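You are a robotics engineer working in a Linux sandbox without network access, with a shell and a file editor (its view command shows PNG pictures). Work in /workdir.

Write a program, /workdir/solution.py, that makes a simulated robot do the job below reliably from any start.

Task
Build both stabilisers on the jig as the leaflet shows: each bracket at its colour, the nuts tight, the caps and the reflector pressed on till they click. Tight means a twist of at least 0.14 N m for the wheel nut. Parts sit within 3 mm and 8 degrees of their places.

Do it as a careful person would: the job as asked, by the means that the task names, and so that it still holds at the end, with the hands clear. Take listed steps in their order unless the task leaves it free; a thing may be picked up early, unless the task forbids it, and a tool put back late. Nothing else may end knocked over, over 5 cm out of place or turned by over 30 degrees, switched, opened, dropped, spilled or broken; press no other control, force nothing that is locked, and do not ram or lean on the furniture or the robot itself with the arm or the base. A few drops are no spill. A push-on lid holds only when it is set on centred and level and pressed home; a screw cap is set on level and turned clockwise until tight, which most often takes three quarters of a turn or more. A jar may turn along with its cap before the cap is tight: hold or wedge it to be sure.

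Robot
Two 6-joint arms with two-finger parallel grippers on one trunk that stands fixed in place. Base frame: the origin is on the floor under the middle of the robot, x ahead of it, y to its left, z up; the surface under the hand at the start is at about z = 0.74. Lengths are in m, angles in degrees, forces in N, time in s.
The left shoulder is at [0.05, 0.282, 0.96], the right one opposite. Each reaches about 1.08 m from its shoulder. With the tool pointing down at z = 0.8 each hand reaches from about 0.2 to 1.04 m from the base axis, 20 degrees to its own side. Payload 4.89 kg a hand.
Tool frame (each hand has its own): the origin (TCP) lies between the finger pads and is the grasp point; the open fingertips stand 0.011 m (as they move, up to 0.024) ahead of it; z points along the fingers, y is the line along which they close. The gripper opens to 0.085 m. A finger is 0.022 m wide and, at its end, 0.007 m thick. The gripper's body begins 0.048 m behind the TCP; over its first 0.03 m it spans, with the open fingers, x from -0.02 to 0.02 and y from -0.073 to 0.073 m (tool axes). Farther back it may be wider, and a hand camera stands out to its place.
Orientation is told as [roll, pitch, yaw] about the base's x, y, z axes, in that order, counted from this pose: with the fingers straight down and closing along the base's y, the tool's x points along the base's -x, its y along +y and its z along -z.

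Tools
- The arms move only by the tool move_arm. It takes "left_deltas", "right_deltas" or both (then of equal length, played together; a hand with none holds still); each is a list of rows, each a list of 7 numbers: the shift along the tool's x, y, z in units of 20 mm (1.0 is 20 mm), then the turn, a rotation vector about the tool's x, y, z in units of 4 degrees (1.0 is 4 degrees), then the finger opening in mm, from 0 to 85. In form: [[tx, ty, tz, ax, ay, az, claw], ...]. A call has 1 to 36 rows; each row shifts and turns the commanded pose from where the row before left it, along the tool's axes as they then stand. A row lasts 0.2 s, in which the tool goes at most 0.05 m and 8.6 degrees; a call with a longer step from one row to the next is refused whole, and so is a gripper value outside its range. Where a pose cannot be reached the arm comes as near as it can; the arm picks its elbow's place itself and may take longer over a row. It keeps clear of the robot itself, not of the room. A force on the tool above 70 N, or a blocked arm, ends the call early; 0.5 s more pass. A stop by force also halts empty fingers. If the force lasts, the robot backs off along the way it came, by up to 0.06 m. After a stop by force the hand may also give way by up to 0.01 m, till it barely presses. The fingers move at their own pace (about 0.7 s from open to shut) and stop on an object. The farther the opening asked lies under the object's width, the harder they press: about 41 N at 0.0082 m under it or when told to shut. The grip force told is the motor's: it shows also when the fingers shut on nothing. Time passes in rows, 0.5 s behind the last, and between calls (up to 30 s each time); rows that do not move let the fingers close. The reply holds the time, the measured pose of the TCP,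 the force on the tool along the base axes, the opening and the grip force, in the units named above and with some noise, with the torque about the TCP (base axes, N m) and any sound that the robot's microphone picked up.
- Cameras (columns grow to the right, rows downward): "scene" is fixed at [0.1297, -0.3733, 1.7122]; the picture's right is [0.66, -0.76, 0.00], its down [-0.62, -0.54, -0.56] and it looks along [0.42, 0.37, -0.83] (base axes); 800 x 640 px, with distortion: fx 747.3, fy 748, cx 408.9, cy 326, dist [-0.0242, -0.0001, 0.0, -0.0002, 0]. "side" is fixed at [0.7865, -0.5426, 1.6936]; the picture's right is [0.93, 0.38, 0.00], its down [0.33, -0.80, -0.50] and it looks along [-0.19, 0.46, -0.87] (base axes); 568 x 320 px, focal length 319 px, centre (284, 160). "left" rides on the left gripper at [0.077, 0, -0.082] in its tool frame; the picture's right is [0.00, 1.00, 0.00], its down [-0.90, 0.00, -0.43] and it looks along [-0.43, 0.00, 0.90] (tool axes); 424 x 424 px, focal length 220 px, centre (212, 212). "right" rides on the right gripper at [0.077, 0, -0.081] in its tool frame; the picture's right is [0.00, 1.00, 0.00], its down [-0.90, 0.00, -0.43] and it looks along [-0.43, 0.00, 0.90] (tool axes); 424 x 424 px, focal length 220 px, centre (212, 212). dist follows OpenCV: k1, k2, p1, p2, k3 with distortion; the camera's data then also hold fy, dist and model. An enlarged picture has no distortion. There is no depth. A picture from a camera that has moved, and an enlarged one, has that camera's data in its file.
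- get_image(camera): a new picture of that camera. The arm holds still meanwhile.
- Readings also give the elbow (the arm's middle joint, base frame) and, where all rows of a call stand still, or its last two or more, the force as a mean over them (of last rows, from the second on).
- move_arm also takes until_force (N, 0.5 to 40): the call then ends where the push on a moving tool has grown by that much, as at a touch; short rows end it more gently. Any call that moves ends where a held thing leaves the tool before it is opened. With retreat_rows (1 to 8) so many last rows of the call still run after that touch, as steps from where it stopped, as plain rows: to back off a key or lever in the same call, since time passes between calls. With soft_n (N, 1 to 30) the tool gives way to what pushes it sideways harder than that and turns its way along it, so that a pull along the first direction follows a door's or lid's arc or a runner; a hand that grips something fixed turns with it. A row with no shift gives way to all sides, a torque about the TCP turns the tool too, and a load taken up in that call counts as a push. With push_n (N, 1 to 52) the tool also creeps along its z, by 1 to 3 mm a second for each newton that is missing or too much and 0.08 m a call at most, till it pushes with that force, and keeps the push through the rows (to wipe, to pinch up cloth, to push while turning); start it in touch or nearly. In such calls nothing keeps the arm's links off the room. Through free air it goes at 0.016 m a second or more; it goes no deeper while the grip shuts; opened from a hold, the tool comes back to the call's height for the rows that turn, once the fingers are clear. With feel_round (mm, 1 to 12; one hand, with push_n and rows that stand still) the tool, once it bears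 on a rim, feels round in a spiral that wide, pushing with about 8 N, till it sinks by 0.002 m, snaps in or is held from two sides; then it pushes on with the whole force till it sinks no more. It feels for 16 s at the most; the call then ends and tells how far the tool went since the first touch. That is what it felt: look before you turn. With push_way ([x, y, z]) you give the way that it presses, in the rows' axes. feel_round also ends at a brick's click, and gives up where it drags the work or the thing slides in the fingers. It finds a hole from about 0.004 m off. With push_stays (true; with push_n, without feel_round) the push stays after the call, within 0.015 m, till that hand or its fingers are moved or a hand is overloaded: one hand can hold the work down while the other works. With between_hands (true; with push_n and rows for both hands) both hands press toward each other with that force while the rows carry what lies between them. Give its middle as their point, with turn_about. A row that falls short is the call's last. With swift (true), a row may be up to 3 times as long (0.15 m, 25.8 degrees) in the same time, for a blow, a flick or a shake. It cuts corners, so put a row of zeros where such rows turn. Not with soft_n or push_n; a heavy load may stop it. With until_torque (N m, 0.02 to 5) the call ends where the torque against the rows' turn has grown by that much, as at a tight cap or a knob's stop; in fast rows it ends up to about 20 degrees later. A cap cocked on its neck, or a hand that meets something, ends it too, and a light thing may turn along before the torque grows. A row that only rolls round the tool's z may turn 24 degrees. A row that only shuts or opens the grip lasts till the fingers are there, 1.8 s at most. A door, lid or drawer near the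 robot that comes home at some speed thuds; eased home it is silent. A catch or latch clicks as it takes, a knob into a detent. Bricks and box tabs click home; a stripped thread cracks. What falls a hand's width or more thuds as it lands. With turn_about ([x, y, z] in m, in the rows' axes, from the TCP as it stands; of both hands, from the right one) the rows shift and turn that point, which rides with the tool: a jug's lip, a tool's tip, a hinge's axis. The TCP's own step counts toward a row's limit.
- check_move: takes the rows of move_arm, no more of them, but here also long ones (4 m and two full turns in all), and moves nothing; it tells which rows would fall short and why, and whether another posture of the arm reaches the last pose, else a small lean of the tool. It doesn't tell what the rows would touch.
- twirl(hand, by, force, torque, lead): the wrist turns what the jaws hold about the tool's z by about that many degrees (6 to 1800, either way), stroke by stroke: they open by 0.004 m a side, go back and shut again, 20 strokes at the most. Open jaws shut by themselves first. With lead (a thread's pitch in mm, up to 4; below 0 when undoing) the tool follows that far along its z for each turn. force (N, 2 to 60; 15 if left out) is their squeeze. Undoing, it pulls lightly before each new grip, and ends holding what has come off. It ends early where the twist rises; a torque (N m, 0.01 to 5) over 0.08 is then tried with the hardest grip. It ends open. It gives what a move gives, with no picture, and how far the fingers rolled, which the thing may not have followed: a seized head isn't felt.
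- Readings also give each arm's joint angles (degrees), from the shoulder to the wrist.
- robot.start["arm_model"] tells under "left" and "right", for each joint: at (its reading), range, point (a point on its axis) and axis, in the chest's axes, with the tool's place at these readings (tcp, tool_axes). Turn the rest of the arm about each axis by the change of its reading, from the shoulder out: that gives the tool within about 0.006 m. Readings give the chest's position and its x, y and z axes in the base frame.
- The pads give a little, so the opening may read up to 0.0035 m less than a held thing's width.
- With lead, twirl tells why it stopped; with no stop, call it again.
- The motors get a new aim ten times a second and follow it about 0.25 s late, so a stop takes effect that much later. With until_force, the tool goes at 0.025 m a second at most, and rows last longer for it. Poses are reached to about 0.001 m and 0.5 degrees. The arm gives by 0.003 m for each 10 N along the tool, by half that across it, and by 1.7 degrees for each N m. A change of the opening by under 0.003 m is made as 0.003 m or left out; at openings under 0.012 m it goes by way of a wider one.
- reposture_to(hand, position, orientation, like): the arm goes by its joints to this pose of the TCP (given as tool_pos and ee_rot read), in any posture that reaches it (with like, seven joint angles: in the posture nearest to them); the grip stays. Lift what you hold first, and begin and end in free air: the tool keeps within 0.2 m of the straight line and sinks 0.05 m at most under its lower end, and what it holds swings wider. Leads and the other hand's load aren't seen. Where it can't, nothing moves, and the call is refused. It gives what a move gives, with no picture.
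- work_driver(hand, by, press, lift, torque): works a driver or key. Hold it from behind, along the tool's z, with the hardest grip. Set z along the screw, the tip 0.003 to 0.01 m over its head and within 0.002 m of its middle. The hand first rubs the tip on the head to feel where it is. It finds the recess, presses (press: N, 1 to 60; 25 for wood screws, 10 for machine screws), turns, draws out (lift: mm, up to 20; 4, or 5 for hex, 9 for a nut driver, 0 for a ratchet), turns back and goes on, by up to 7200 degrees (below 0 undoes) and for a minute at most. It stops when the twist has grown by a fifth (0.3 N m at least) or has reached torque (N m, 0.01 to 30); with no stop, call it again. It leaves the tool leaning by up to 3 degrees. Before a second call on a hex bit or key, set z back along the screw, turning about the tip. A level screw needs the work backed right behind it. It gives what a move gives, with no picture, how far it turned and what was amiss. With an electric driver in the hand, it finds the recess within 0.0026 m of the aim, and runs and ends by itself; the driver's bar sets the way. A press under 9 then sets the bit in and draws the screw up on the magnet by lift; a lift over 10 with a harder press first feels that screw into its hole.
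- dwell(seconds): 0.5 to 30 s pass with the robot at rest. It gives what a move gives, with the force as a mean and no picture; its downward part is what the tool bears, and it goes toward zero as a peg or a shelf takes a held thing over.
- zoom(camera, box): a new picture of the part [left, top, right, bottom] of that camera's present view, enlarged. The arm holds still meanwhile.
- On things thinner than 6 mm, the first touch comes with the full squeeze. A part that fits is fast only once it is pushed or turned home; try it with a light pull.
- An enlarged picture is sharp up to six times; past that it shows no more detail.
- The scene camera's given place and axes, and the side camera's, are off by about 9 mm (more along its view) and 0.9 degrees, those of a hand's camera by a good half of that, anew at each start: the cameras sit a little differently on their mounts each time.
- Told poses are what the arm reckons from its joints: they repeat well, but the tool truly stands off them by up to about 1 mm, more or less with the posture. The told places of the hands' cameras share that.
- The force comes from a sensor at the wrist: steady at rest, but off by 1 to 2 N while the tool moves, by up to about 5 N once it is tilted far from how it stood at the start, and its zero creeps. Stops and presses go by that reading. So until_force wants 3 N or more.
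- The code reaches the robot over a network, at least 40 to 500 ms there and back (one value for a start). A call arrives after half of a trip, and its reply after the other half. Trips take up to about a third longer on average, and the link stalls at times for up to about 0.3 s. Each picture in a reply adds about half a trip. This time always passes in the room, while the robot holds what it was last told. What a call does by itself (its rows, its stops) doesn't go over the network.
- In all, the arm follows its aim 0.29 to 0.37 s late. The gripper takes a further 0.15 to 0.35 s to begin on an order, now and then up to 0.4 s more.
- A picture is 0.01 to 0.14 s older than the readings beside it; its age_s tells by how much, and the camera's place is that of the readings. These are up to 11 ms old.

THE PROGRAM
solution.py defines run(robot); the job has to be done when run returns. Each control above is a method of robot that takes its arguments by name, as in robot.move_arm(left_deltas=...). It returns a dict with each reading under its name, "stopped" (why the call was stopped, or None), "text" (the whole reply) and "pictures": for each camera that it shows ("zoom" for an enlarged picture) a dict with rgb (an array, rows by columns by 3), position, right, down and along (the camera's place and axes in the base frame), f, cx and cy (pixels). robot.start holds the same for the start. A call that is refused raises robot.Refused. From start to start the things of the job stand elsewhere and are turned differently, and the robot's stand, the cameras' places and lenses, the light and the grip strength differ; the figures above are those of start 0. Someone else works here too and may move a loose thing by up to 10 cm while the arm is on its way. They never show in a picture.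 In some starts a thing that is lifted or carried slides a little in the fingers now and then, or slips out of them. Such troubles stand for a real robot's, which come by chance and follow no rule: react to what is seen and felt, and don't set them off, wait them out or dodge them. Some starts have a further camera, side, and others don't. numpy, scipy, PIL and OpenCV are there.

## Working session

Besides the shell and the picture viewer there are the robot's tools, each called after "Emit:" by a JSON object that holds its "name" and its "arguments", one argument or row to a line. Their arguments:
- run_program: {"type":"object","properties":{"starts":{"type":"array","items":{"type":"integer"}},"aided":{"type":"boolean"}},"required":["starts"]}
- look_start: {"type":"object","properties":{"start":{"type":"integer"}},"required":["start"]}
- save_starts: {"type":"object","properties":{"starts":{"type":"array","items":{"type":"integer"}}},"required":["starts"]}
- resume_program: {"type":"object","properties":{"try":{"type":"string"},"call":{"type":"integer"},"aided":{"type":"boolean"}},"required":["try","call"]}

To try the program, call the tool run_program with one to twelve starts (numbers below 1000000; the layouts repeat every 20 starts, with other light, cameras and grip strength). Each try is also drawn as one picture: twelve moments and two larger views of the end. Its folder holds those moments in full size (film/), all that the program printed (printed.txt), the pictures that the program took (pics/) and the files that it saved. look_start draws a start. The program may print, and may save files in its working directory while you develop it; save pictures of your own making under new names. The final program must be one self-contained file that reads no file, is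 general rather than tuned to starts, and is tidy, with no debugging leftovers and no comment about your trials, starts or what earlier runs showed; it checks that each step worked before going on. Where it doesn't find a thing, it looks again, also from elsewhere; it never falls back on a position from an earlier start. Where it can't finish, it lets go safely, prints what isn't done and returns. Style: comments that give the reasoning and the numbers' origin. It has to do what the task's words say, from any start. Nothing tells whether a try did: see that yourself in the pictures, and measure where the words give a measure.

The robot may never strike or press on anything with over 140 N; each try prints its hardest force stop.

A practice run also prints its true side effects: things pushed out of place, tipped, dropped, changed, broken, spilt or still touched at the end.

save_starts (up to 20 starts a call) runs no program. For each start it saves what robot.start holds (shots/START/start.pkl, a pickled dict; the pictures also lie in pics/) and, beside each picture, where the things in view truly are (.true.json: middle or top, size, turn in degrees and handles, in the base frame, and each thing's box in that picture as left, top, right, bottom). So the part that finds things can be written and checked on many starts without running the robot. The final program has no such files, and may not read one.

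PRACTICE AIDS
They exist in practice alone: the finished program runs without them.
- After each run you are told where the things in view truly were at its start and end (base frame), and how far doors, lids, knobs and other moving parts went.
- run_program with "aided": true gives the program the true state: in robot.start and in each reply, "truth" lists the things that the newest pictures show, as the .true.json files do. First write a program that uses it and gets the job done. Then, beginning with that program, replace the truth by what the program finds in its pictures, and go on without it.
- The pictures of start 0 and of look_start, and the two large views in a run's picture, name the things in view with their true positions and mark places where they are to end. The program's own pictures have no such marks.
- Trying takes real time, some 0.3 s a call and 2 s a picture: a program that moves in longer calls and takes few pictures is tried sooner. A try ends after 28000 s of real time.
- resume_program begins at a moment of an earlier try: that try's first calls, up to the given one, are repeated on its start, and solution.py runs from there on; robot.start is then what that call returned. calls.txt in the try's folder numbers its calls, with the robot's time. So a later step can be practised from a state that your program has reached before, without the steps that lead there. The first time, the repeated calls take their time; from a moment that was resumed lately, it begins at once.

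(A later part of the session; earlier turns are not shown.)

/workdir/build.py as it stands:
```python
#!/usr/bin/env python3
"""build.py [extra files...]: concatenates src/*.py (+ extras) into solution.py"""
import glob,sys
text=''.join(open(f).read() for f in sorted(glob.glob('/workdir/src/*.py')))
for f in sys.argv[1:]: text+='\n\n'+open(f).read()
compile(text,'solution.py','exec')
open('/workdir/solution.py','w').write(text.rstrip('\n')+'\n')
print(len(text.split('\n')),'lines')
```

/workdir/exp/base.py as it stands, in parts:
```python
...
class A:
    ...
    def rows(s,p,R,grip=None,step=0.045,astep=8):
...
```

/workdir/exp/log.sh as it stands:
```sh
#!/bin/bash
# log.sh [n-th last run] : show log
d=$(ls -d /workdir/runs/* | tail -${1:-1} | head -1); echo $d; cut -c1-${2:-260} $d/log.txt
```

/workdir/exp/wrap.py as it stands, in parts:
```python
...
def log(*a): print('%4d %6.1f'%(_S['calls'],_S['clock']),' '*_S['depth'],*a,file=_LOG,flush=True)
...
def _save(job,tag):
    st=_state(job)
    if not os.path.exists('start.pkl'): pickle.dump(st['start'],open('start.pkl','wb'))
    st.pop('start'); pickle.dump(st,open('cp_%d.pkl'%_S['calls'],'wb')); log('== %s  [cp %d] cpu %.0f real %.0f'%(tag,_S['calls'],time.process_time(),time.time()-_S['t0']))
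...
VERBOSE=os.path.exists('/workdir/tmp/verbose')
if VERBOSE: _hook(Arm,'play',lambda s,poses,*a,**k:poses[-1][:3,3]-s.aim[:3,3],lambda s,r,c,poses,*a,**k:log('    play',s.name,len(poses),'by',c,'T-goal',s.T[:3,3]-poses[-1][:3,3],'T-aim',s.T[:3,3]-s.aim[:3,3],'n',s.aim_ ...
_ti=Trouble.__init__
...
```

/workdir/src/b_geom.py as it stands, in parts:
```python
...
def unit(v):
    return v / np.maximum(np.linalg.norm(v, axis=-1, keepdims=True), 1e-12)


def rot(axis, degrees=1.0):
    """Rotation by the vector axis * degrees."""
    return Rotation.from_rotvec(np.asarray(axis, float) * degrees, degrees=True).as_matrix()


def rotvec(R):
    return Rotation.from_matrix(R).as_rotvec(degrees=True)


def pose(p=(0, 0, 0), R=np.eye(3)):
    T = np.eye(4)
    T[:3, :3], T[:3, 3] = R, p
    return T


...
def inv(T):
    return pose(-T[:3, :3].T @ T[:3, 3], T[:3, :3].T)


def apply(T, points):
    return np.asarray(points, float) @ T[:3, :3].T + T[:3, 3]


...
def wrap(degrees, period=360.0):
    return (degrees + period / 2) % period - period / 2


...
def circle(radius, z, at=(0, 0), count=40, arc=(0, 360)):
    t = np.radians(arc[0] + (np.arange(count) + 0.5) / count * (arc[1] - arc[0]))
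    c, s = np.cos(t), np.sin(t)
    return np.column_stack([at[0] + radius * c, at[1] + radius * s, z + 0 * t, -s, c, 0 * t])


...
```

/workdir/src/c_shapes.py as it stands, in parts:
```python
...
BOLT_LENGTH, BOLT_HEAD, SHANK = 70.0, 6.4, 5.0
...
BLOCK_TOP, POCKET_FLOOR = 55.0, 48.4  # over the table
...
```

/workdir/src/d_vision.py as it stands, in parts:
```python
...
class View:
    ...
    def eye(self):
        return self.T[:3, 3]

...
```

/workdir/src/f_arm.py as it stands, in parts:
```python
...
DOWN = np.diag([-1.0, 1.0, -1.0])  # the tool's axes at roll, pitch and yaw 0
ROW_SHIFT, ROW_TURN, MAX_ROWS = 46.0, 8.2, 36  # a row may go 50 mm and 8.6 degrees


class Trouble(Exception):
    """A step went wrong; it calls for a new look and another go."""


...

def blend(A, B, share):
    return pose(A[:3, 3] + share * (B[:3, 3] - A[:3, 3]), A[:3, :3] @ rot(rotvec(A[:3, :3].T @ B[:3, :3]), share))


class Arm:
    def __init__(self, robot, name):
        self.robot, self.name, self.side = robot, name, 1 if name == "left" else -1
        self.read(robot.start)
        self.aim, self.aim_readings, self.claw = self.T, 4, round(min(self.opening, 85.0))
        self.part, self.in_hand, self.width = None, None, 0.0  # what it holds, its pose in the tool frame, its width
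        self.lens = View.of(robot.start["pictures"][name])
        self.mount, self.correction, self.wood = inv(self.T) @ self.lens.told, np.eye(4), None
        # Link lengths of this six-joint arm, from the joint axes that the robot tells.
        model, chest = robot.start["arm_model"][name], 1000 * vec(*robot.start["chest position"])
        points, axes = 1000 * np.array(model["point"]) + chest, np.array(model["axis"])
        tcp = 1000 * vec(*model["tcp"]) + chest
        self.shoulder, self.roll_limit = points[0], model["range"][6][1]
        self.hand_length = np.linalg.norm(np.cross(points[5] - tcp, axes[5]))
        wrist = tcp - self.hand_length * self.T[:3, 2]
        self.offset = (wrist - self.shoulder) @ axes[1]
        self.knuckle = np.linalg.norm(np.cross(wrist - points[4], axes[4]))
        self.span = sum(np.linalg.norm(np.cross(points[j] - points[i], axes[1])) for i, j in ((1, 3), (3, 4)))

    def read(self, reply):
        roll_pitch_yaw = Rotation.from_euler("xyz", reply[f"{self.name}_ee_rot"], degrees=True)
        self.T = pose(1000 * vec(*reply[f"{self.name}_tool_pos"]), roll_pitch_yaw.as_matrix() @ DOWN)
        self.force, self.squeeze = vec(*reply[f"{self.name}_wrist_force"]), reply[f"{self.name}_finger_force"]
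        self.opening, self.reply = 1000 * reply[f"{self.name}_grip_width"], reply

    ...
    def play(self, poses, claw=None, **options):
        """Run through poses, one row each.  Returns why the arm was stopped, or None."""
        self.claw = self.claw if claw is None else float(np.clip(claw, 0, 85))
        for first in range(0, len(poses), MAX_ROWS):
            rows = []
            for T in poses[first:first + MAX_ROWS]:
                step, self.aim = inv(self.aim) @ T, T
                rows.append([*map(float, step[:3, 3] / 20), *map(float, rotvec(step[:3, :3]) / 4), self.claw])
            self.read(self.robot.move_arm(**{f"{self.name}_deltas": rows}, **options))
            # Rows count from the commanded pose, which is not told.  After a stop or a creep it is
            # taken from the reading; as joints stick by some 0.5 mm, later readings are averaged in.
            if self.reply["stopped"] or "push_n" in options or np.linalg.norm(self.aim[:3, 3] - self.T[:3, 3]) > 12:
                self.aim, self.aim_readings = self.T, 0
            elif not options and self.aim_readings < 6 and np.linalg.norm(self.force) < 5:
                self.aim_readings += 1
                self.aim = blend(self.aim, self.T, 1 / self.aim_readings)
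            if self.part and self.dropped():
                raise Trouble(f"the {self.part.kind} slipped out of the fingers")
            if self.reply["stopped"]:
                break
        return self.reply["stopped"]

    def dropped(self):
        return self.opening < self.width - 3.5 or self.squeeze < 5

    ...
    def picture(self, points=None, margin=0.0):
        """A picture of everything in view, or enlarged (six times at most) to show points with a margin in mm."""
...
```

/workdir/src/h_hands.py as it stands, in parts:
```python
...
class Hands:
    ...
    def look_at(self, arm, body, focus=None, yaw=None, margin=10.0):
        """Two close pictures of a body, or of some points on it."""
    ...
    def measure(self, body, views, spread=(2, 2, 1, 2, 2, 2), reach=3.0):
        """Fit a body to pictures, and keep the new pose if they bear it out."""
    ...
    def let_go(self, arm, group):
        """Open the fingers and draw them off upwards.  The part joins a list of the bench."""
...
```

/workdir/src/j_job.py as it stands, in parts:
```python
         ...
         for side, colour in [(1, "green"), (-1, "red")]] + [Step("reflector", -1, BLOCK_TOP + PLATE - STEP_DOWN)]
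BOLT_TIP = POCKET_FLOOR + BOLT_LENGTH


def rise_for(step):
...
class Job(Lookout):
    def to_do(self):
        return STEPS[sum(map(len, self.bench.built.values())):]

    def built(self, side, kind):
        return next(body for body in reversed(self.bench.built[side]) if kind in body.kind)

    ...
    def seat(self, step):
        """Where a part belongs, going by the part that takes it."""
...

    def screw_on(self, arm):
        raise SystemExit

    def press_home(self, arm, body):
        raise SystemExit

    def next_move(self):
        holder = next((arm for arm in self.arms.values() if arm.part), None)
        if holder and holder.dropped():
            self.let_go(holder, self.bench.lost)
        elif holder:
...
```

View /workdir/tmp/v.png

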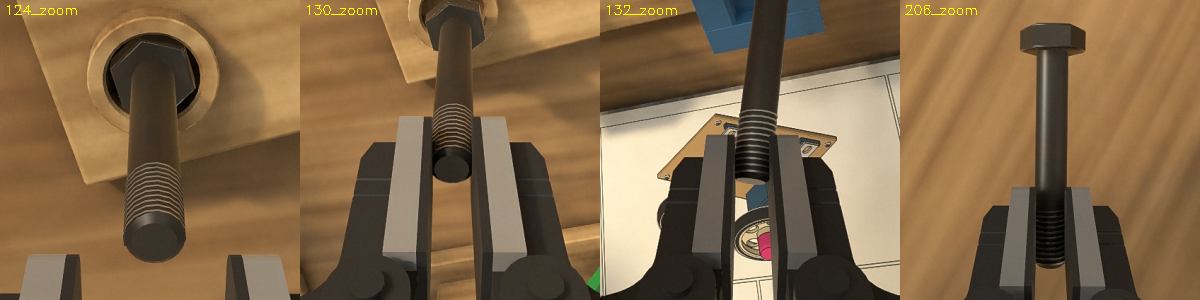

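```bash
cd /workdir && python3 - <<'E'
p='/workdir/src/f_arm.py'; s=open(p).read()
s=s.replace('''        self.aim, self.aim_readings, self.claw = self.T, 4, round(min(self.opening, 85.0))
''','''        self.aim, self.doubt, self.claw = self.T, np.diag(STICKING ** 2) / 4, round(min(self.opening, 85.0))
''')
s=s.replace('''

class Trouble''','''STICKING = np.repeat([0.6, 0.3], 3)  # the joints stick: the tool stands about this far off its aim (mm, degrees)


class Trouble''',1).replace('''8.6 degreesSTICKING''','''8.6 degrees\nSTICKING''')
i=s.index("            rows = []\n"); j=s.index("            if self.part and self.dropped():")
s=s[:i]+'''            rows, before = [], self.aim
            for T in poses[first:first + MAX_ROWS]:
                step, self.aim = inv(self.aim) @ T, T
                rows.append([*map(float, step[:3, 3] / 20), *map(float, rotvec(step[:3, :3]) / 4), self.claw])
            self.read(self.robot.move_arm(**{f"{self.name}_deltas": rows}, **options))
            self.track(before, cut_short=self.reply["stopped"] or "push_n" in options)
'''+s[j:]
s=s.replace('''    def dropped(self):''','''    def track(self, before, cut_short):
        """Follow the commanded pose, from which rows count but which is not told, with a Kalman filter.

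        A third of a degree of doubt about its turn makes 3 mm over half a metre."""
        spread, shift = np.eye(6), self.aim[:3, 3] - before[:3, 3]
        spread[:3, 3:] = np.radians(np.cross(np.eye(3), shift).T)
        doubt = spread @ self.doubt @ spread.T + np.diag(STICKING / 10) ** 2
        miss = np.concatenate([self.T[:3, 3] - self.aim[:3, 3], rotvec(self.T[:3, :3] @ self.aim[:3, :3].T)])
        if np.linalg.norm(miss[3:]) > 2 or np.linalg.norm(miss[:3]) > 6 and not cut_short:
            doubt += 1e4 * np.eye(6)
        elif cut_short:  # it then lies somewhere along the way
            doubt[:3, :3] += 1e4 * np.outer(unit(miss[:3]), unit(miss[:3])) + 0.1 * np.eye(3)
        gain = doubt @ np.linalg.inv(doubt + np.diag(STICKING * max(1, np.linalg.norm(self.force) / 3)) ** 2)
        self.doubt, miss = doubt - gain @ doubt, gain @ miss
        self.aim = pose(self.aim[:3, 3] + miss[:3], rot(miss[3:]) @ self.aim[:3, :3])

    def twirl(self, **options):
        self.read(self.robot.twirl(hand=self.name, **options))
        self.aim, self.doubt, self.claw = self.T, np.diag(STICKING ** 2), self.opening

    def dropped(self):''')
s=s.replace('''def blend(A, B, share):
    return pose(A[:3, 3] + share * (B[:3, 3] - A[:3, 3]), A[:3, :3] @ rot(rotvec(A[:3, :3].T @ B[:3, :3]), share))


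''','')
open(p,'w').write(s)
p='/workdir/exp/wrap.py'; s=open(p).read()
s=s.replace("'n',s.aim_readings,","'sd',np.sqrt(np.diag(s.doubt)),")
open(p,'w').write(s)
E
grep -n "STICKING =" -B2 -A3 src/f_arm.py
echo '["/workdir/runs/015_start9",617]' > tmp/resume.json
cat > tmp/x.py <<'E'
def resumed(job):
    a=job.arms[1]
    for i in range(4):
        a.twirl(by=1080,force=15,lead=1.5,torque=0.2); log(a.reply['text']); a.picture(apply(a.T,circle(20,25)[:,:3]))
    raise SystemExit
E
python3 build.py exp/wrap.py tmp/x.py
```

```text
4-DOWN = np.diag([-1.0, 1.0, -1.0])  # the tool's axes at roll, pitch and yaw 0
5-ROW_SHIFT, ROW_TURN, MAX_ROWS = 46.0, 8.2, 36  # a row may go 50 mm and 8.6 degrees
6:STICKING = np.repeat([0.6, 0.3], 3)  # the joints stick: the tool stands about this far off its aim (mm, degrees)
7-
8-
9-class Trouble(Exception):
1973 lines
```

Emit:
{"name": "resume_program", "arguments": {
  "try": "015_start9",
  "call": 617
}}

```text
start 9: the program ran to its end; ended at 1005 s after 8 calls; force stops 0; side effects: none; picture: runs/017_start9/film.png
truly, at the start (base frame, m): wheel bolt middle [0.459, 0.175, 0.785], turned -108.0 degrees; green-banded bracket middle [0.695, 0.288, 0.77], turned -172.0 degrees; thick spacer middle [0.463, 0.038, 0.746], turned -6.0 degrees; wheel washer middle [0.49, 0.27, 0.759], turned -108.0 degrees; brass bush middle [0.584, 0.197, 0.755], turned 96.0 degrees; stabiliser wheel middle [0.84, 0.341, 0.755], turned -117.0 degrees; wheel washer middle [0.409, 0.191, 0.759], turned -108.0 degrees; wheel bolt middle [0.624, -0.175, 0.785], turned -91.0 degrees; red-banded bracket middle [0.734, -0.227, 0.77], turned 17.0 degrees; thick spacer middle [0.686, -0.001, 0.754], turned 85.0 degrees;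 wheel washer middle [0.623, -0.275, 0.759], turned -91.0 degrees; brass bush middle [0.426, -0.23, 0.755], turned -54.0 degrees; stabiliser wheel middle [0.88, -0.341, 0.755], turned 67.0 degrees; wheel washer middle [0.572, -0.174, 0.759], turned -91.0 degrees; wheel nut middle [0.425, 0.239, 0.763], turned -108.0 degrees; hub cap middle [0.439, 0.316, 0.764], turned 65.0 degrees
truly, at the end (base frame, m): wheel bolt middle [0.744, 0.115, 0.824], turned -95.0 degrees; green-banded bracket middle [0.674, 0.115, 0.778], turned -90.0 degrees; thick spacer middle [0.745, 0.115, 0.806], turned 3.0 degrees; wheel washer middle [0.744, 0.116, 0.813], turned -121.0 degrees; brass bush middle [0.744, 0.116, 0.829], turned 89.0 degrees; stabiliser wheel middle [0.745, 0.116, 0.829], turned -142.0 degrees; wheel washer middle [0.744, 0.116, 0.846], turned -107.0 degrees; wheel bolt middle [0.745, -0.035, 0.824], turned -90.0 degrees; red-banded bracket middle [0.674, -0.035, 0.778], turned -90.0 degrees; thick spacer middle [0.745, -0.036, 0.806], turned 65.0 degrees; wheel washer middle [0.745, -0.036, 0.846], turned -75.0 degrees; brass bush middle [0.744, -0.035, 0.829], turned -49.0 degrees; stabiliser wheel middle [0.744, -0.036, 0.829], turned 91.0 degrees; wheel washer middle [0.745, -0.035, 0.813], turned -89.0 degrees; wheel nut middle [0.744, 0.115, 0.852], turned -133.0 degrees; hub cap middle [0.44, 0.316, 0.764], turned 65.0 degrees
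```

```bash
cd /workdir && bash exp/log.sh 1 700 | grep -v "^right\|^chest\|elbow" | head -60
```

```text
/workdir/runs/017_start9
 618  892.4    > twirl {'hand': 'left', 'by': 1080, 'force': 15, 'lead': 1.5, 'torque': 0.2} |  ['fingers rolled: 1050.0', 'strokes: 7'] [744.6 115.3 877.8] F [0.4, -0.2, 0.1] M [0.03, 0.05, 0.02] 0.0258 -150.9
 618  892.4  clock: 892.4
left_tool_pos: [0.7446, 0.1153, 0.8778]
left_ee_rot: [0.4, -0.3, -164.5]
left_wrist_force: [0.4, -0.2, 0.1]
left_mean force: [0.24, 0.08, -0.17]
left_moment: [0.03, 0.05, 0.02]
left_grip_width: 0.0258
left_finger_force: 0.1
left_joint angles: [13.5, 41.1, 0.0, 73.0, 114.0, 89.5, -150.9]
fingers rolled: 1050.0
strokes: 7
 620  955.8    > twirl {'hand': 'left', 'by': 1080, 'force': 15, 'lead': 1.5, 'torque': 0.2} |  ['fingers rolled: 900.0', 'strokes: 6'] [744.6 115.9 874.2] F [-1.1, -1.2, 0.0] M [0.17, -0.18, 0.0] 0.0258 -150.5
 620  955.8  clock: 955.8
left_tool_pos: [0.7446, 0.1159, 0.8742]
left_ee_rot: [-0.5, -0.2, -164.3]
left_wrist_force: [-1.1, -1.2, 0.0]
left_mean force: [-1.17, -1.1, -0.05]
left_moment: [0.17, -0.18, 0.0]
left_grip_width: 0.0258
left_finger_force: 0.1
left_joint angles: [13.8, 41.5, 0.0, 72.8, 113.9, 90.4, -150.5]
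fingers rolled: 900.0
strokes: 6
 622  991.4    > twirl {'hand': 'left', 'by': 1080, 'force': 15, 'lead': 1.5, 'torque': 0.2} | the twist at tthe twist at the wrist rose to the ['fingers rolled: 225.0', 'strokes: 4', 'stopped: the twist at the wrist rose to the torque asked for'] [744.6 115.3 873.3] F [-0.2, -0.6, -0.2] M [0.08, -0.05, 0.02] 0.0258 35.9
 622  991.4  clock: 991.4
left_tool_pos: [0.7446, 0.1153, 0.8733]
left_ee_rot: [0.4, 0.3, 22.1]
left_wrist_force: [-0.2, -0.6, -0.2]
left_mean force: [-0.35, -0.31, -0.11]
left_moment: [0.08, -0.05, 0.02]
left_grip_width: 0.0258
left_finger_force: 0.1
left_joint angles: [13.7, 41.6, 0.0, 72.7, 113.8, 90.1, 35.9]
fingers rolled: 225.0
strokes: 4
stopped: the twist at the wrist rose to the torque asked for
 624 1004.5    > twirl {'hand': 'left', 'by': 1080, 'force': 15, 'lead': 1.5, 'torque': 0.2} | the twist at tthe twist at the wrist rose to the ['fingers rolled: 0.0', 'strokes: 2', 'stopped: the twist at the wrist rose to the torque asked for'] [744.7 115.3 873.3] F [-0.4, -0.4, 0.1] M [0.05, -0.08, 0.01] 0.0265 29.8
 624 1004.5  clock: 1004.5
left_tool_pos: [0.7447, 0.1153, 0.8733]
left_ee_rot: [0.3, 0.3, 16.1]
left_wrist_force: [-0.4, -0.4, 0.1]
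left_mean force: [-0.24, -0.22, -0.1]
left_moment: [0.05, -0.08, 0.01]
left_grip_width: 0.0265
left_finger_force: 0.0
left_joint angles: [13.7, 41.6, 0.0, 72.8, 113.9, 90.1, 29.8]
fingers rolled: 0.0
strokes: 2
stopped: the twist at the wrist rose to the torque asked for
 625 1004.5  Traceback (most recent call last):
  File "solution.py", line 1962, in run
    if 'resumed' in globals(): resumed(job)
                               ~~~~~~~^^^^^
  File "solution.py", line 1972, in resumed
    raise SystemExit
SystemExit
```

```bash
cd /workdir && python3 - <<'E'
p='/workdir/src/j_job.py'; s=open(p).read()
s=s.replace('''    def screw_on(self, arm):
        raise SystemExit
''','''    def screw_on(self, arm):
        """Run the nut down the M10 thread: six turns, of which a call makes about three."""
        for _ in range(5):
            arm.twirl(by=1440, force=15, lead=1.5, torque=TIGHT)
            if arm.reply["stopped"]:
                break
        if "twist" not in (arm.reply["stopped"] or ""):
            self.let_go(arm, self.bench.lost)
            raise Trouble("the nut didn't come tight")
''')
s=s.replace('''BOLT_TIP = POCKET_FLOOR + BOLT_LENGTH
''','''BOLT_TIP = POCKET_FLOOR + BOLT_LENGTH
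TIGHT = 0.28  # N m: twice what the task asks, as the wrist reads twist to some 0.03 only
''')
open(p,'w').write(s)
E
rm tmp/verbose
cat > tmp/x.py <<'E'
def resumed(job):
    a=job.arms[1]; st=job.to_do()[0]; seat=job.seat(st); job.screw_on(a); b=job.let_go(a,job.bench.built[1]); b.T=pose(seat[:3,3],b.T[:3,:3])
    job.measure(b,job.look_at(a,b),(1.5,1.5,2,2,2,3))
_lg=Job.let_go
def lg(s,a,g):
    if a.part.kind in('cap','reflector'):
        _save(s,'cap held')
        for n in (10,20,30,40):
            a.play([a.aim]*8,push_n=n); log(n,a.T[:3,3],a.force,[l for l in a.reply['text'].split('\n') if not l.startswith(('left','right'))],[k for k in a.reply if not k.startswith(('left','right'))])
    return _lg(s,a,g)
Job.let_go=lg
Job.press_home=lambda *a:None
E
python3 build.py exp/wrap.py tmp/x.py
```

```text
1988 lines
```

Emit:
{"name": "resume_program", "arguments": {
  "try": "015_start9",
  "call": 617
}}

```text
start 9: the program ran to its end; ended at 1356 s after 143 calls; force stops 0; side effects: none; picture: runs/018_start9/film.png
truly, at the start (base frame, m): wheel bolt middle [0.459, 0.175, 0.785], turned -108.0 degrees; green-banded bracket middle [0.695, 0.288, 0.77], turned -172.0 degrees; thick spacer middle [0.463, 0.038, 0.746], turned -6.0 degrees; wheel washer middle [0.49, 0.27, 0.759], turned -108.0 degrees; brass bush middle [0.584, 0.197, 0.755], turned 96.0 degrees; stabiliser wheel middle [0.84, 0.341, 0.755], turned -117.0 degrees; wheel washer middle [0.409, 0.191, 0.759], turned -108.0 degrees; wheel bolt middle [0.624, -0.175, 0.785], turned -91.0 degrees; red-banded bracket middle [0.734, -0.227, 0.77], turned 17.0 degrees; thick spacer middle [0.686, -0.001, 0.754], turned 85.0 degrees; wheel washer middle [0.623, -0.275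, 0.759], turned -91.0 degrees; brass bush middle [0.426, -0.23, 0.755], turned -54.0 degrees; stabiliser wheel middle [0.88, -0.341, 0.755], turned 67.0 degrees; wheel washer middle [0.572, -0.174, 0.759], turned -91.0 degrees; wheel nut middle [0.425, 0.239, 0.763], turned -108.0 degrees; hub cap middle [0.439, 0.316, 0.764], turned 65.0 degrees
truly, at the end (base frame, m): wheel bolt middle [0.745, 0.115, 0.824], turned -94.0 degrees; green-banded bracket middle [0.675, 0.114, 0.778], turned -89.0 degrees; stabiliser wheel middle [0.745, 0.115, 0.829], turned -52.0 degrees; wheel washer middle [0.745, 0.116, 0.846], turned -104.0 degrees; wheel bolt middle [0.745, -0.035, 0.824], turned -95.0 degrees; red-banded bracket middle [0.675, -0.034, 0.778], turned -91.0 degrees; wheel washer middle [0.745, -0.035, 0.846], turned -75.0 degrees; stabiliser wheel middle [0.745, -0.035, 0.829], turned 90.0 degrees; wheel nut middle [0.745, 0.115, 0.852], turned -132.0 degrees; hub cap middle [0.745, 0.115, 0.851], turned 154.0 degrees; wheel nut middle [0.745, -0.035, 0.852], turned -100.0 degrees; hub cap middle [0.745, -0.035, 0.85], turned -91.0 degrees; round reflector middle [0.636, -0.034, 0.763], turned 94.0 degrees; bracket rest middle [0.737, -0.238, 0.764], turned -73.0 degrees; stabiliser parts board middle [0.598, -0.25, 0.752], turned -91.0 degrees; leaflet middle [0.911, 0.025, 0.873], turned -94.0 degrees
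```

```bash
cd /workdir && bash exp/log.sh 1 330 | grep -v "settle\|> move_arm {'until" | head -90
```

```text
/workdir/runs/018_start9
 617    0.0  == screw  [cp 617] cpu 0 real 6
 618  892.6    > twirl {'hand': 'left', 'by': 1440, 'force': 15, 'lead': 1.5, 'torque': 0.28} |  ['fingers rolled: 1050.0', 'strokes: 7'] [744.  115.8 878.2] F [0.2, -0.2, 0.0] M [0.03, 0.0, 0.0] 0.0258 -151.3
 619  956.1    > twirl {'hand': 'left', 'by': 1440, 'force': 15, 'lead': 1.5, 'torque': 0.28} |  ['fingers rolled: 900.0', 'strokes: 6'] [744.1 116.5 876. ] F [-0.5, -0.9, -0.9] M [0.13, -0.09, 0.01] 0.0258 -150.9
 620  991.4    > twirl {'hand': 'left', 'by': 1440, 'force': 15, 'lead': 1.5, 'torque': 0.28} | the twist at tthe twist at the wrist rose to the ['fingers rolled: 224.0', 'strokes: 4', 'stopped: the twist at the wrist rose to the torque asked for'] [744.3 115.4 874.9] F [-0.6, -0.6, -0.2] M [0.07, -0.11, 0.01] 0.0258 29.3
 626  997.7  measure nut [744.74 115.36 846.37] ax[-0.28 -0.11] s0.71 yaw 136.0 moved [-0.06  0.17  0.12] 
 626  997.7  == move: nut -1  [cp 626] cpu 1 real 382
 631 1007.7  measure bolt [744.59 -36.07 788.97] ax[-0.8   0.13] s0.69 yaw 59.9 moved [-0.21  0.01 -0.09] 
 635 1011.6  measure nut [ 571.8  -224.55  757.62] ax[-0.25  0.29] s0.63 yaw -60.5 moved [ 0.24 -0.63 -0.27] 
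 635 1011.6  pick nut right cost 0.60 open 27 [ 571.95 -224.44  783.6 ] tilt 0 posture [248.44  -7.31]
 642 1020.1  in hand [ 0.05 -0.05 25.47] lean [-0.07  0.07] s0.76 moved 0.37 w 16.7
 642 1020.1  == mount right  [cp 642] cpu 2 real 397
 644 1022.9  in hand [-0.97 -0.02 25.12] lean [-0.07  0.01] s0.68 moved 1.10 w 16.7
 650 1030.3  lowered: short 7.72 F [ 0.3 -0.4  2. ] at [744.4 -35.  879.4] posture [124.08  -4.76]
 650 1030.3  == screw  [cp 650] cpu 2 real 410
 651 1095.8    > twirl {'hand': 'right', 'by': 1440, 'force': 15, 'lead': 1.5, 'torque': 0.28} |  ['fingers rolled: 1050.0', 'strokes: 7'] [744.4 -35.1 875.8] F [-0.6, -0.9, 1.2] M [0.12, -0.09, 0.0] 0.0258 154.0
 652 1159.2    > twirl {'hand': 'right', 'by': 1440, 'force': 15, 'lead': 1.5, 'torque': 0.28} |  ['fingers rolled: 900.0', 'strokes: 6'] [745.1 -34.3 872.9] F [-0.2, -1.3, 0.9] M [0.21, -0.04, -0.01] 0.0258 153.9
 653 1194.7    > twirl {'hand': 'right', 'by': 1440, 'force': 15, 'lead': 1.5, 'torque': 0.28} | the twist at tthe twist at the wrist rose to the ['fingers rolled: 224.0', 'strokes: 4', 'stopped: the twist at the wrist rose to the torque asked for'] [745.2 -34.8 871.8] F [-0.4, -1.5, 0.6] M [0.22, -0.04, -0.01] 0.0265 -27.6
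 659 1200.9  measure nut [745.3  -34.65 846.54] ax[-0.39  0.02] s0.73 yaw -11.4 moved [ 0.56  0.44 -0.02] 
 659 1200.9  == move: cap 1  [cp 659] cpu 3 real 803
 664 1210.3  measure wheel [745.47 115.91 813.6 ] ax[-0.45 -0.39] s0.71 moved [-0.11  0.47 -0.05] 
 668 1214.9  measure cap [439.42 316.72 749.52] ax[0.08 0.1 ] s0.72 moved [ 0.16  0.51 -0.38] 
 668 1214.9  pick cap left cost 0.00 open 49 [439.48 316.68 776.36] tilt 0 posture [86.78  3.21]
 675 1225.3  in hand [-0.18  0.01 26.97] lean [-0.01  0.35] s0.75 moved 0.40 w 38.8
 675 1225.3  == mount left  [cp 675] cpu 5 real 820
 677 1228.6  in hand [-0.18 -0.01 26.99] lean [0.03 0.45] s0.65 moved 0.07 w 38.8
 683 1237.9  lowered: short 1.11 F [-0.1 -1.   0.4] at [744.8 116.7 863.7] posture [165.79  -1.5 ]
 683 1237.9  == cap held  [cp 683] cpu 5 real 835
 684 1240.2    > move_arm {'push_n': 10} |  [] [744.9 116.5 863.5] F [-1.9, -0.3, 10.1] M [0.15, 0.09, 0.02] 0.0388 -1.4
 684 1240.2  10 [744.9 116.5 863.5] [-1.9 -0.3 10.1] ['clock: 1240.2', 'chest position: [-0.0005, -0.0001, 0.96]', 'chest axes: [[1.0, 0.0, 0.0003], [0.0, 1.0, 0.0], [-0.0003, 0.0, 1.0]]'] ['stopped', 'text', 'clock', 'chest position', 'chest axes', 'pictures']
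 685 1242.6    > move_arm {'push_n': 20} |  [] [745.2 116.3 863.3] F [-4.0, 0.6, 19.2] M [0.17, 0.16, 0.02] 0.0388 -1.4
 685 1242.6  20 [745.2 116.3 863.3] [-4.   0.6 19.2] ['clock: 1242.6', 'chest position: [-0.0007, -0.0001, 0.96]', 'chest axes: [[1.0, 0.0, 0.0006], [0.0, 1.0, 0.0], [-0.0006, 0.0, 1.0]]'] ['stopped', 'text', 'clock', 'chest position', 'chest axes', 'pictures']
 686 1244.9    > move_arm {'push_n': 30} |  ['heard: snap'] [745.6 115.9 860. ] F [-3.6, 1.8, 28.5] M [0.16, 0.1, 0.05] 0.0388 -1.3
 686 1244.9  30 [745.6 115.9 860. ] [-3.6  1.8 28.5] ['clock: 1244.9', 'chest position: [-0.0007, 0.0001, 0.96]', 'chest axes: [[1.0, 0.0, 0.0008], [0.0, 1.0, 0.0001], [-0.0008, -0.0001, 1.0]]', 'heard: snap'] ['stopped', 'text', 'clock', 'chest position', 'chest axes', 'heard', 'pictures']
 687 1247.3    > move_arm {'push_n': 40} |  [] [745.8 115.8 857.5] F [-6.3, 0.7, 40.3] M [0.13, 0.12, 0.1] 0.0388 -1.4
 687 1247.3  40 [745.8 115.8 857.5] [-6.3  0.7 40.3] ['clock: 1247.3', 'chest position: [-0.001, 0.0, 0.96]', 'chest axes: [[1.0, 0.0, 0.0012], [0.0, 1.0, 0.0001], [-0.0012, -0.0001, 1.0]]'] ['stopped', 'text', 'clock', 'chest position', 'chest axes', 'pictures']
 688 1250.1    > move_arm {} |  ['heard: pop'] [745.7 116.  858.7] F [0.1, -0.6, -0.6] M [0.09, 0.0, 0.04] 0.0449 -1.3
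 693 1254.4  measure cap [745.51 115.53 836.89] ax[0.   0.22] s0.76 moved [ 0.25 -0.62  1.29] 
 693 1254.4  == move: cap -1  [cp 693] cpu 5 real 884
 698 1263.7  measure wheel [744.72 -35.36 813.8 ] ax[-0.26 -0.62] s0.67 moved [ 0.56  0.44 -0.62] 
 702 1269.0  measure cap [ 376.04 -185.52  740.13] ax[-0.02  0.16] s0.79 moved [ 0.12 -0.28  0.06] 
 702 1269.0  pick cap right cost 0.00 open 49 [ 376.14 -185.5   766.98] tilt 0 posture [85.63 -6.65]
 709 1278.8  in hand [ 0.68 -0.07 26.9 ] lean [ 0.08 -0.06] s0.64 moved 0.31 w 38.1
 709 1278.8  == mount right  [cp 709] cpu 6 real 900
 711 1283.0  in hand [ 0.55 -0.06 27.1 ] lean [0.08 0.03] s0.71 moved 0.26 w 38.1
 717 1292.2  lowered: short 0.90 F [-0.4 -1.2  1.9] at [744.8 -34.5 863.8] posture [127.28  -4.49]
 717 1292.2  == cap held  [cp 717] cpu 7 real 919
 718 1294.6    > move_arm {'push_n': 10} |  [] [744.9 -34.2 863.6] F [-0.5, -1.4, 10.2] M [0.17, -0.01, 0.01] 0.0381 4.5
 718 1294.6  10 [744.9 -34.2 863.6] [-0.5 -1.4 10.2] ['clock: 1294.6', 'chest position: [-0.0002, -0.0, 0.96]', 'chest axes: [[1.0, 0.0, 0.0002], [0.0, 1.0, 0.0], [-0.0002, 0.0, 1.0]]'] ['stopped', 'text', 'clock', 'chest position', 'chest axes', 'pictures']
 719 1296.9    > move_arm {'push_n': 20} |  ['heard: snap'] [745.1 -34.4 862.5] F [-1.6, -2.2, 19.4] M [0.09, 0.13, 0.0] 0.0381 4.5
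 719 1296.9  20 [745.1 -34.4 862.5] [-1.6 -2.2 19.4] ['clock: 1296.9', 'chest position: [-0.0004, -0.0, 0.96]', 'chest axes: [[1.0, 0.0, 0.0005], [0.0, 1.0, 0.0], [-0.0005, 0.0, 1.0]]', 'heard: snap'] ['stopped', 'text', 'clock', 'chest position', 'chest axes', 'heard', 'pictures']
 720 1299.3    > move_arm {'push_n': 30} |  [] [745.3 -34.3 862.5] F [-3.7, -3.7, 28.9] M [0.12, 0.23, 0.0] 0.0381 4.5
 720 1299.3  30 [745.3 -34.3 862.5] [-3.7 -3.7 28.9] ['clock: 1299.3', 'chest position: [-0.0007, 0.0001, 0.9601]', 'chest axes: [[1.0, 0.0, 0.0008], [0.0, 1.0, 0.0], [-0.0008, 0.0, 1.0]]'] ['stopped', 'text', 'clock', 'chest position', 'chest axes', 'pictures']
 721 1301.6    > move_arm {'push_n': 40} |  [] [745.5 -34.2 862.3] F [-6.0, -4.8, 39.8] M [0.09, 0.18, -0.01] 0.0381 4.5
 721 1301.6  40 [745.5 -34.2 862.3] [-6.  -4.8 39.8] ['clock: 1301.6', 'chest position: [-0.001, 0.0001, 0.9601]', 'chest axes: [[1.0, 0.0, 0.0011], [0.0, 1.0, 0.0], [-0.0011, 0.0, 1.0]]'] ['stopped', 'text', 'clock', 'chest position', 'chest axes', 'pictures']
 727 1309.4  measure cap [745.18 -34.79 835.76] ax[-0.32  0.32] s0.75 moved [ 0.79  0.43 -0.04] 
 727 1309.4  == move: reflector -1  [cp 727] cpu 7 real 965
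 731 1314.8  measure red bracket [746.02 -34.82 795.52] ax[-0.18  0.22] s0.82 yaw -0.4 moved [1.46 0.34 0.3 ] 
 735 1319.6  measure reflector [ 572.   -289.2   756.39] ax[-1.98  0.72] s0.66 moved [ 0.16 -1.12 -0.31] 
 735 1319.6  pick reflector right cost 0.13 open 42 [ 572.16 -288.48  775.1 ] tilt 2 posture [231.3  -42.73]
 742 1329.7  in hand [-0.67 -0.23 19.18] lean [0.03 0.25] s0.58 moved 0.53 w 31.6
 742 1329.7  == mount right  [cp 742] cpu 9 real 981
 744 1332.0  in hand [-0.68 -0.22 19.32] lean [0.01 0.55] s0.63 moved 0.25 w 31.6
 750 1339.7  lowered: short 3.95 F [-0.4 -0.8  1.6] at [635.8 -34.3 783.2] posture [234.33  -7.74]
 750 1339.7  == cap held  [cp 750] cpu 9 real 992
 751 1342.0    > move_arm {'push_n': 10} |  [] [635.9 -34.3 783. ] F [-2.4, -2.3, 9.7] M [0.18, 0.04, 0.02] 0.0316 7.6
 751 1342.0  10 [635.9 -34.3 783. ] [-2.4 -2.3  9.7] ['clock: 1342.0', 'chest position: [-0.0003, 0.0, 0.9599]', 'chest axes: [[1.0, 0.0, 0.0002], [0.0, 1.0, 0.0], [-0.0002, 0.0, 1.0]]'] ['stopped', 'text', 'clock', 'chest position', 'chest axes', 'pictures']
 752 1344.4    > move_arm {'push_n': 20} |  [] [635.9 -34.3 782.9] F [-4.9, -3.6, 18.4] M [0.18, 0.12, 0.02] 0.0316 7.6
 752 1344.4  20 [635.9 -34.3 782.9] [-4.9 -3.6 18.4] ['clock: 1344.4', 'chest position: [-0.0005, 0.0, 0.9599]', 'chest axes: [[1.0, 0.0, 0.0005], [0.0, 1.0, 0.0], [-0.0005, 0.0, 1.0]]'] ['stopped', 'text', 'clock', 'chest position', 'chest axes', 'pictures']
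 753 1346.8    > move_arm {'push_n': 30} |  [] [636.  -34.3 782.7] F [-7.8, -5.3, 29.3] M [0.17, 0.21, 0.03] 0.0316 7.6
 753 1346.8  30 [636.  -34.3 782.7] [-7.8 -5.3 29.3] ['clock: 1346.8', 'chest position: [-0.0007, -0.0, 0.96]', 'chest axes: [[1.0, 0.0, 0.0008], [0.0, 1.0, 0.0001], [-0.0008, -0.0001, 1.0]]'] ['stopped', 'text', 'clock', 'chest position', 'chest axes', 'pictures']
 754 1349.1    > move_arm {'push_n': 40} |  [] [636.  -34.4 782.6] F [-11.1, -7.3, 40.7] M [0.2, 0.27, 0.04] 0.0316 7.5
 754 1349.1  40 [636.  -34.4 782.6] [-11.1  -7.3  40.7] ['clock: 1349.1', 'chest position: [-0.001, -0.0, 0.96]', 'chest axes: [[1.0, 0.0, 0.001], [0.0, 1.0, 0.0001], [-0.001, -0.0001, 1.0]]'] ['stopped', 'text', 'clock', 'chest position', 'chest axes', 'pictures']
 760 1355.7  measure reflector [635.8  -34.01 760.73] ax[-0.33  1.04] s0.68 moved [-0.08  0.24  0.79] 
 760 1355.7  == end, to do 0  [cp 760] cpu 10 real 1038
```

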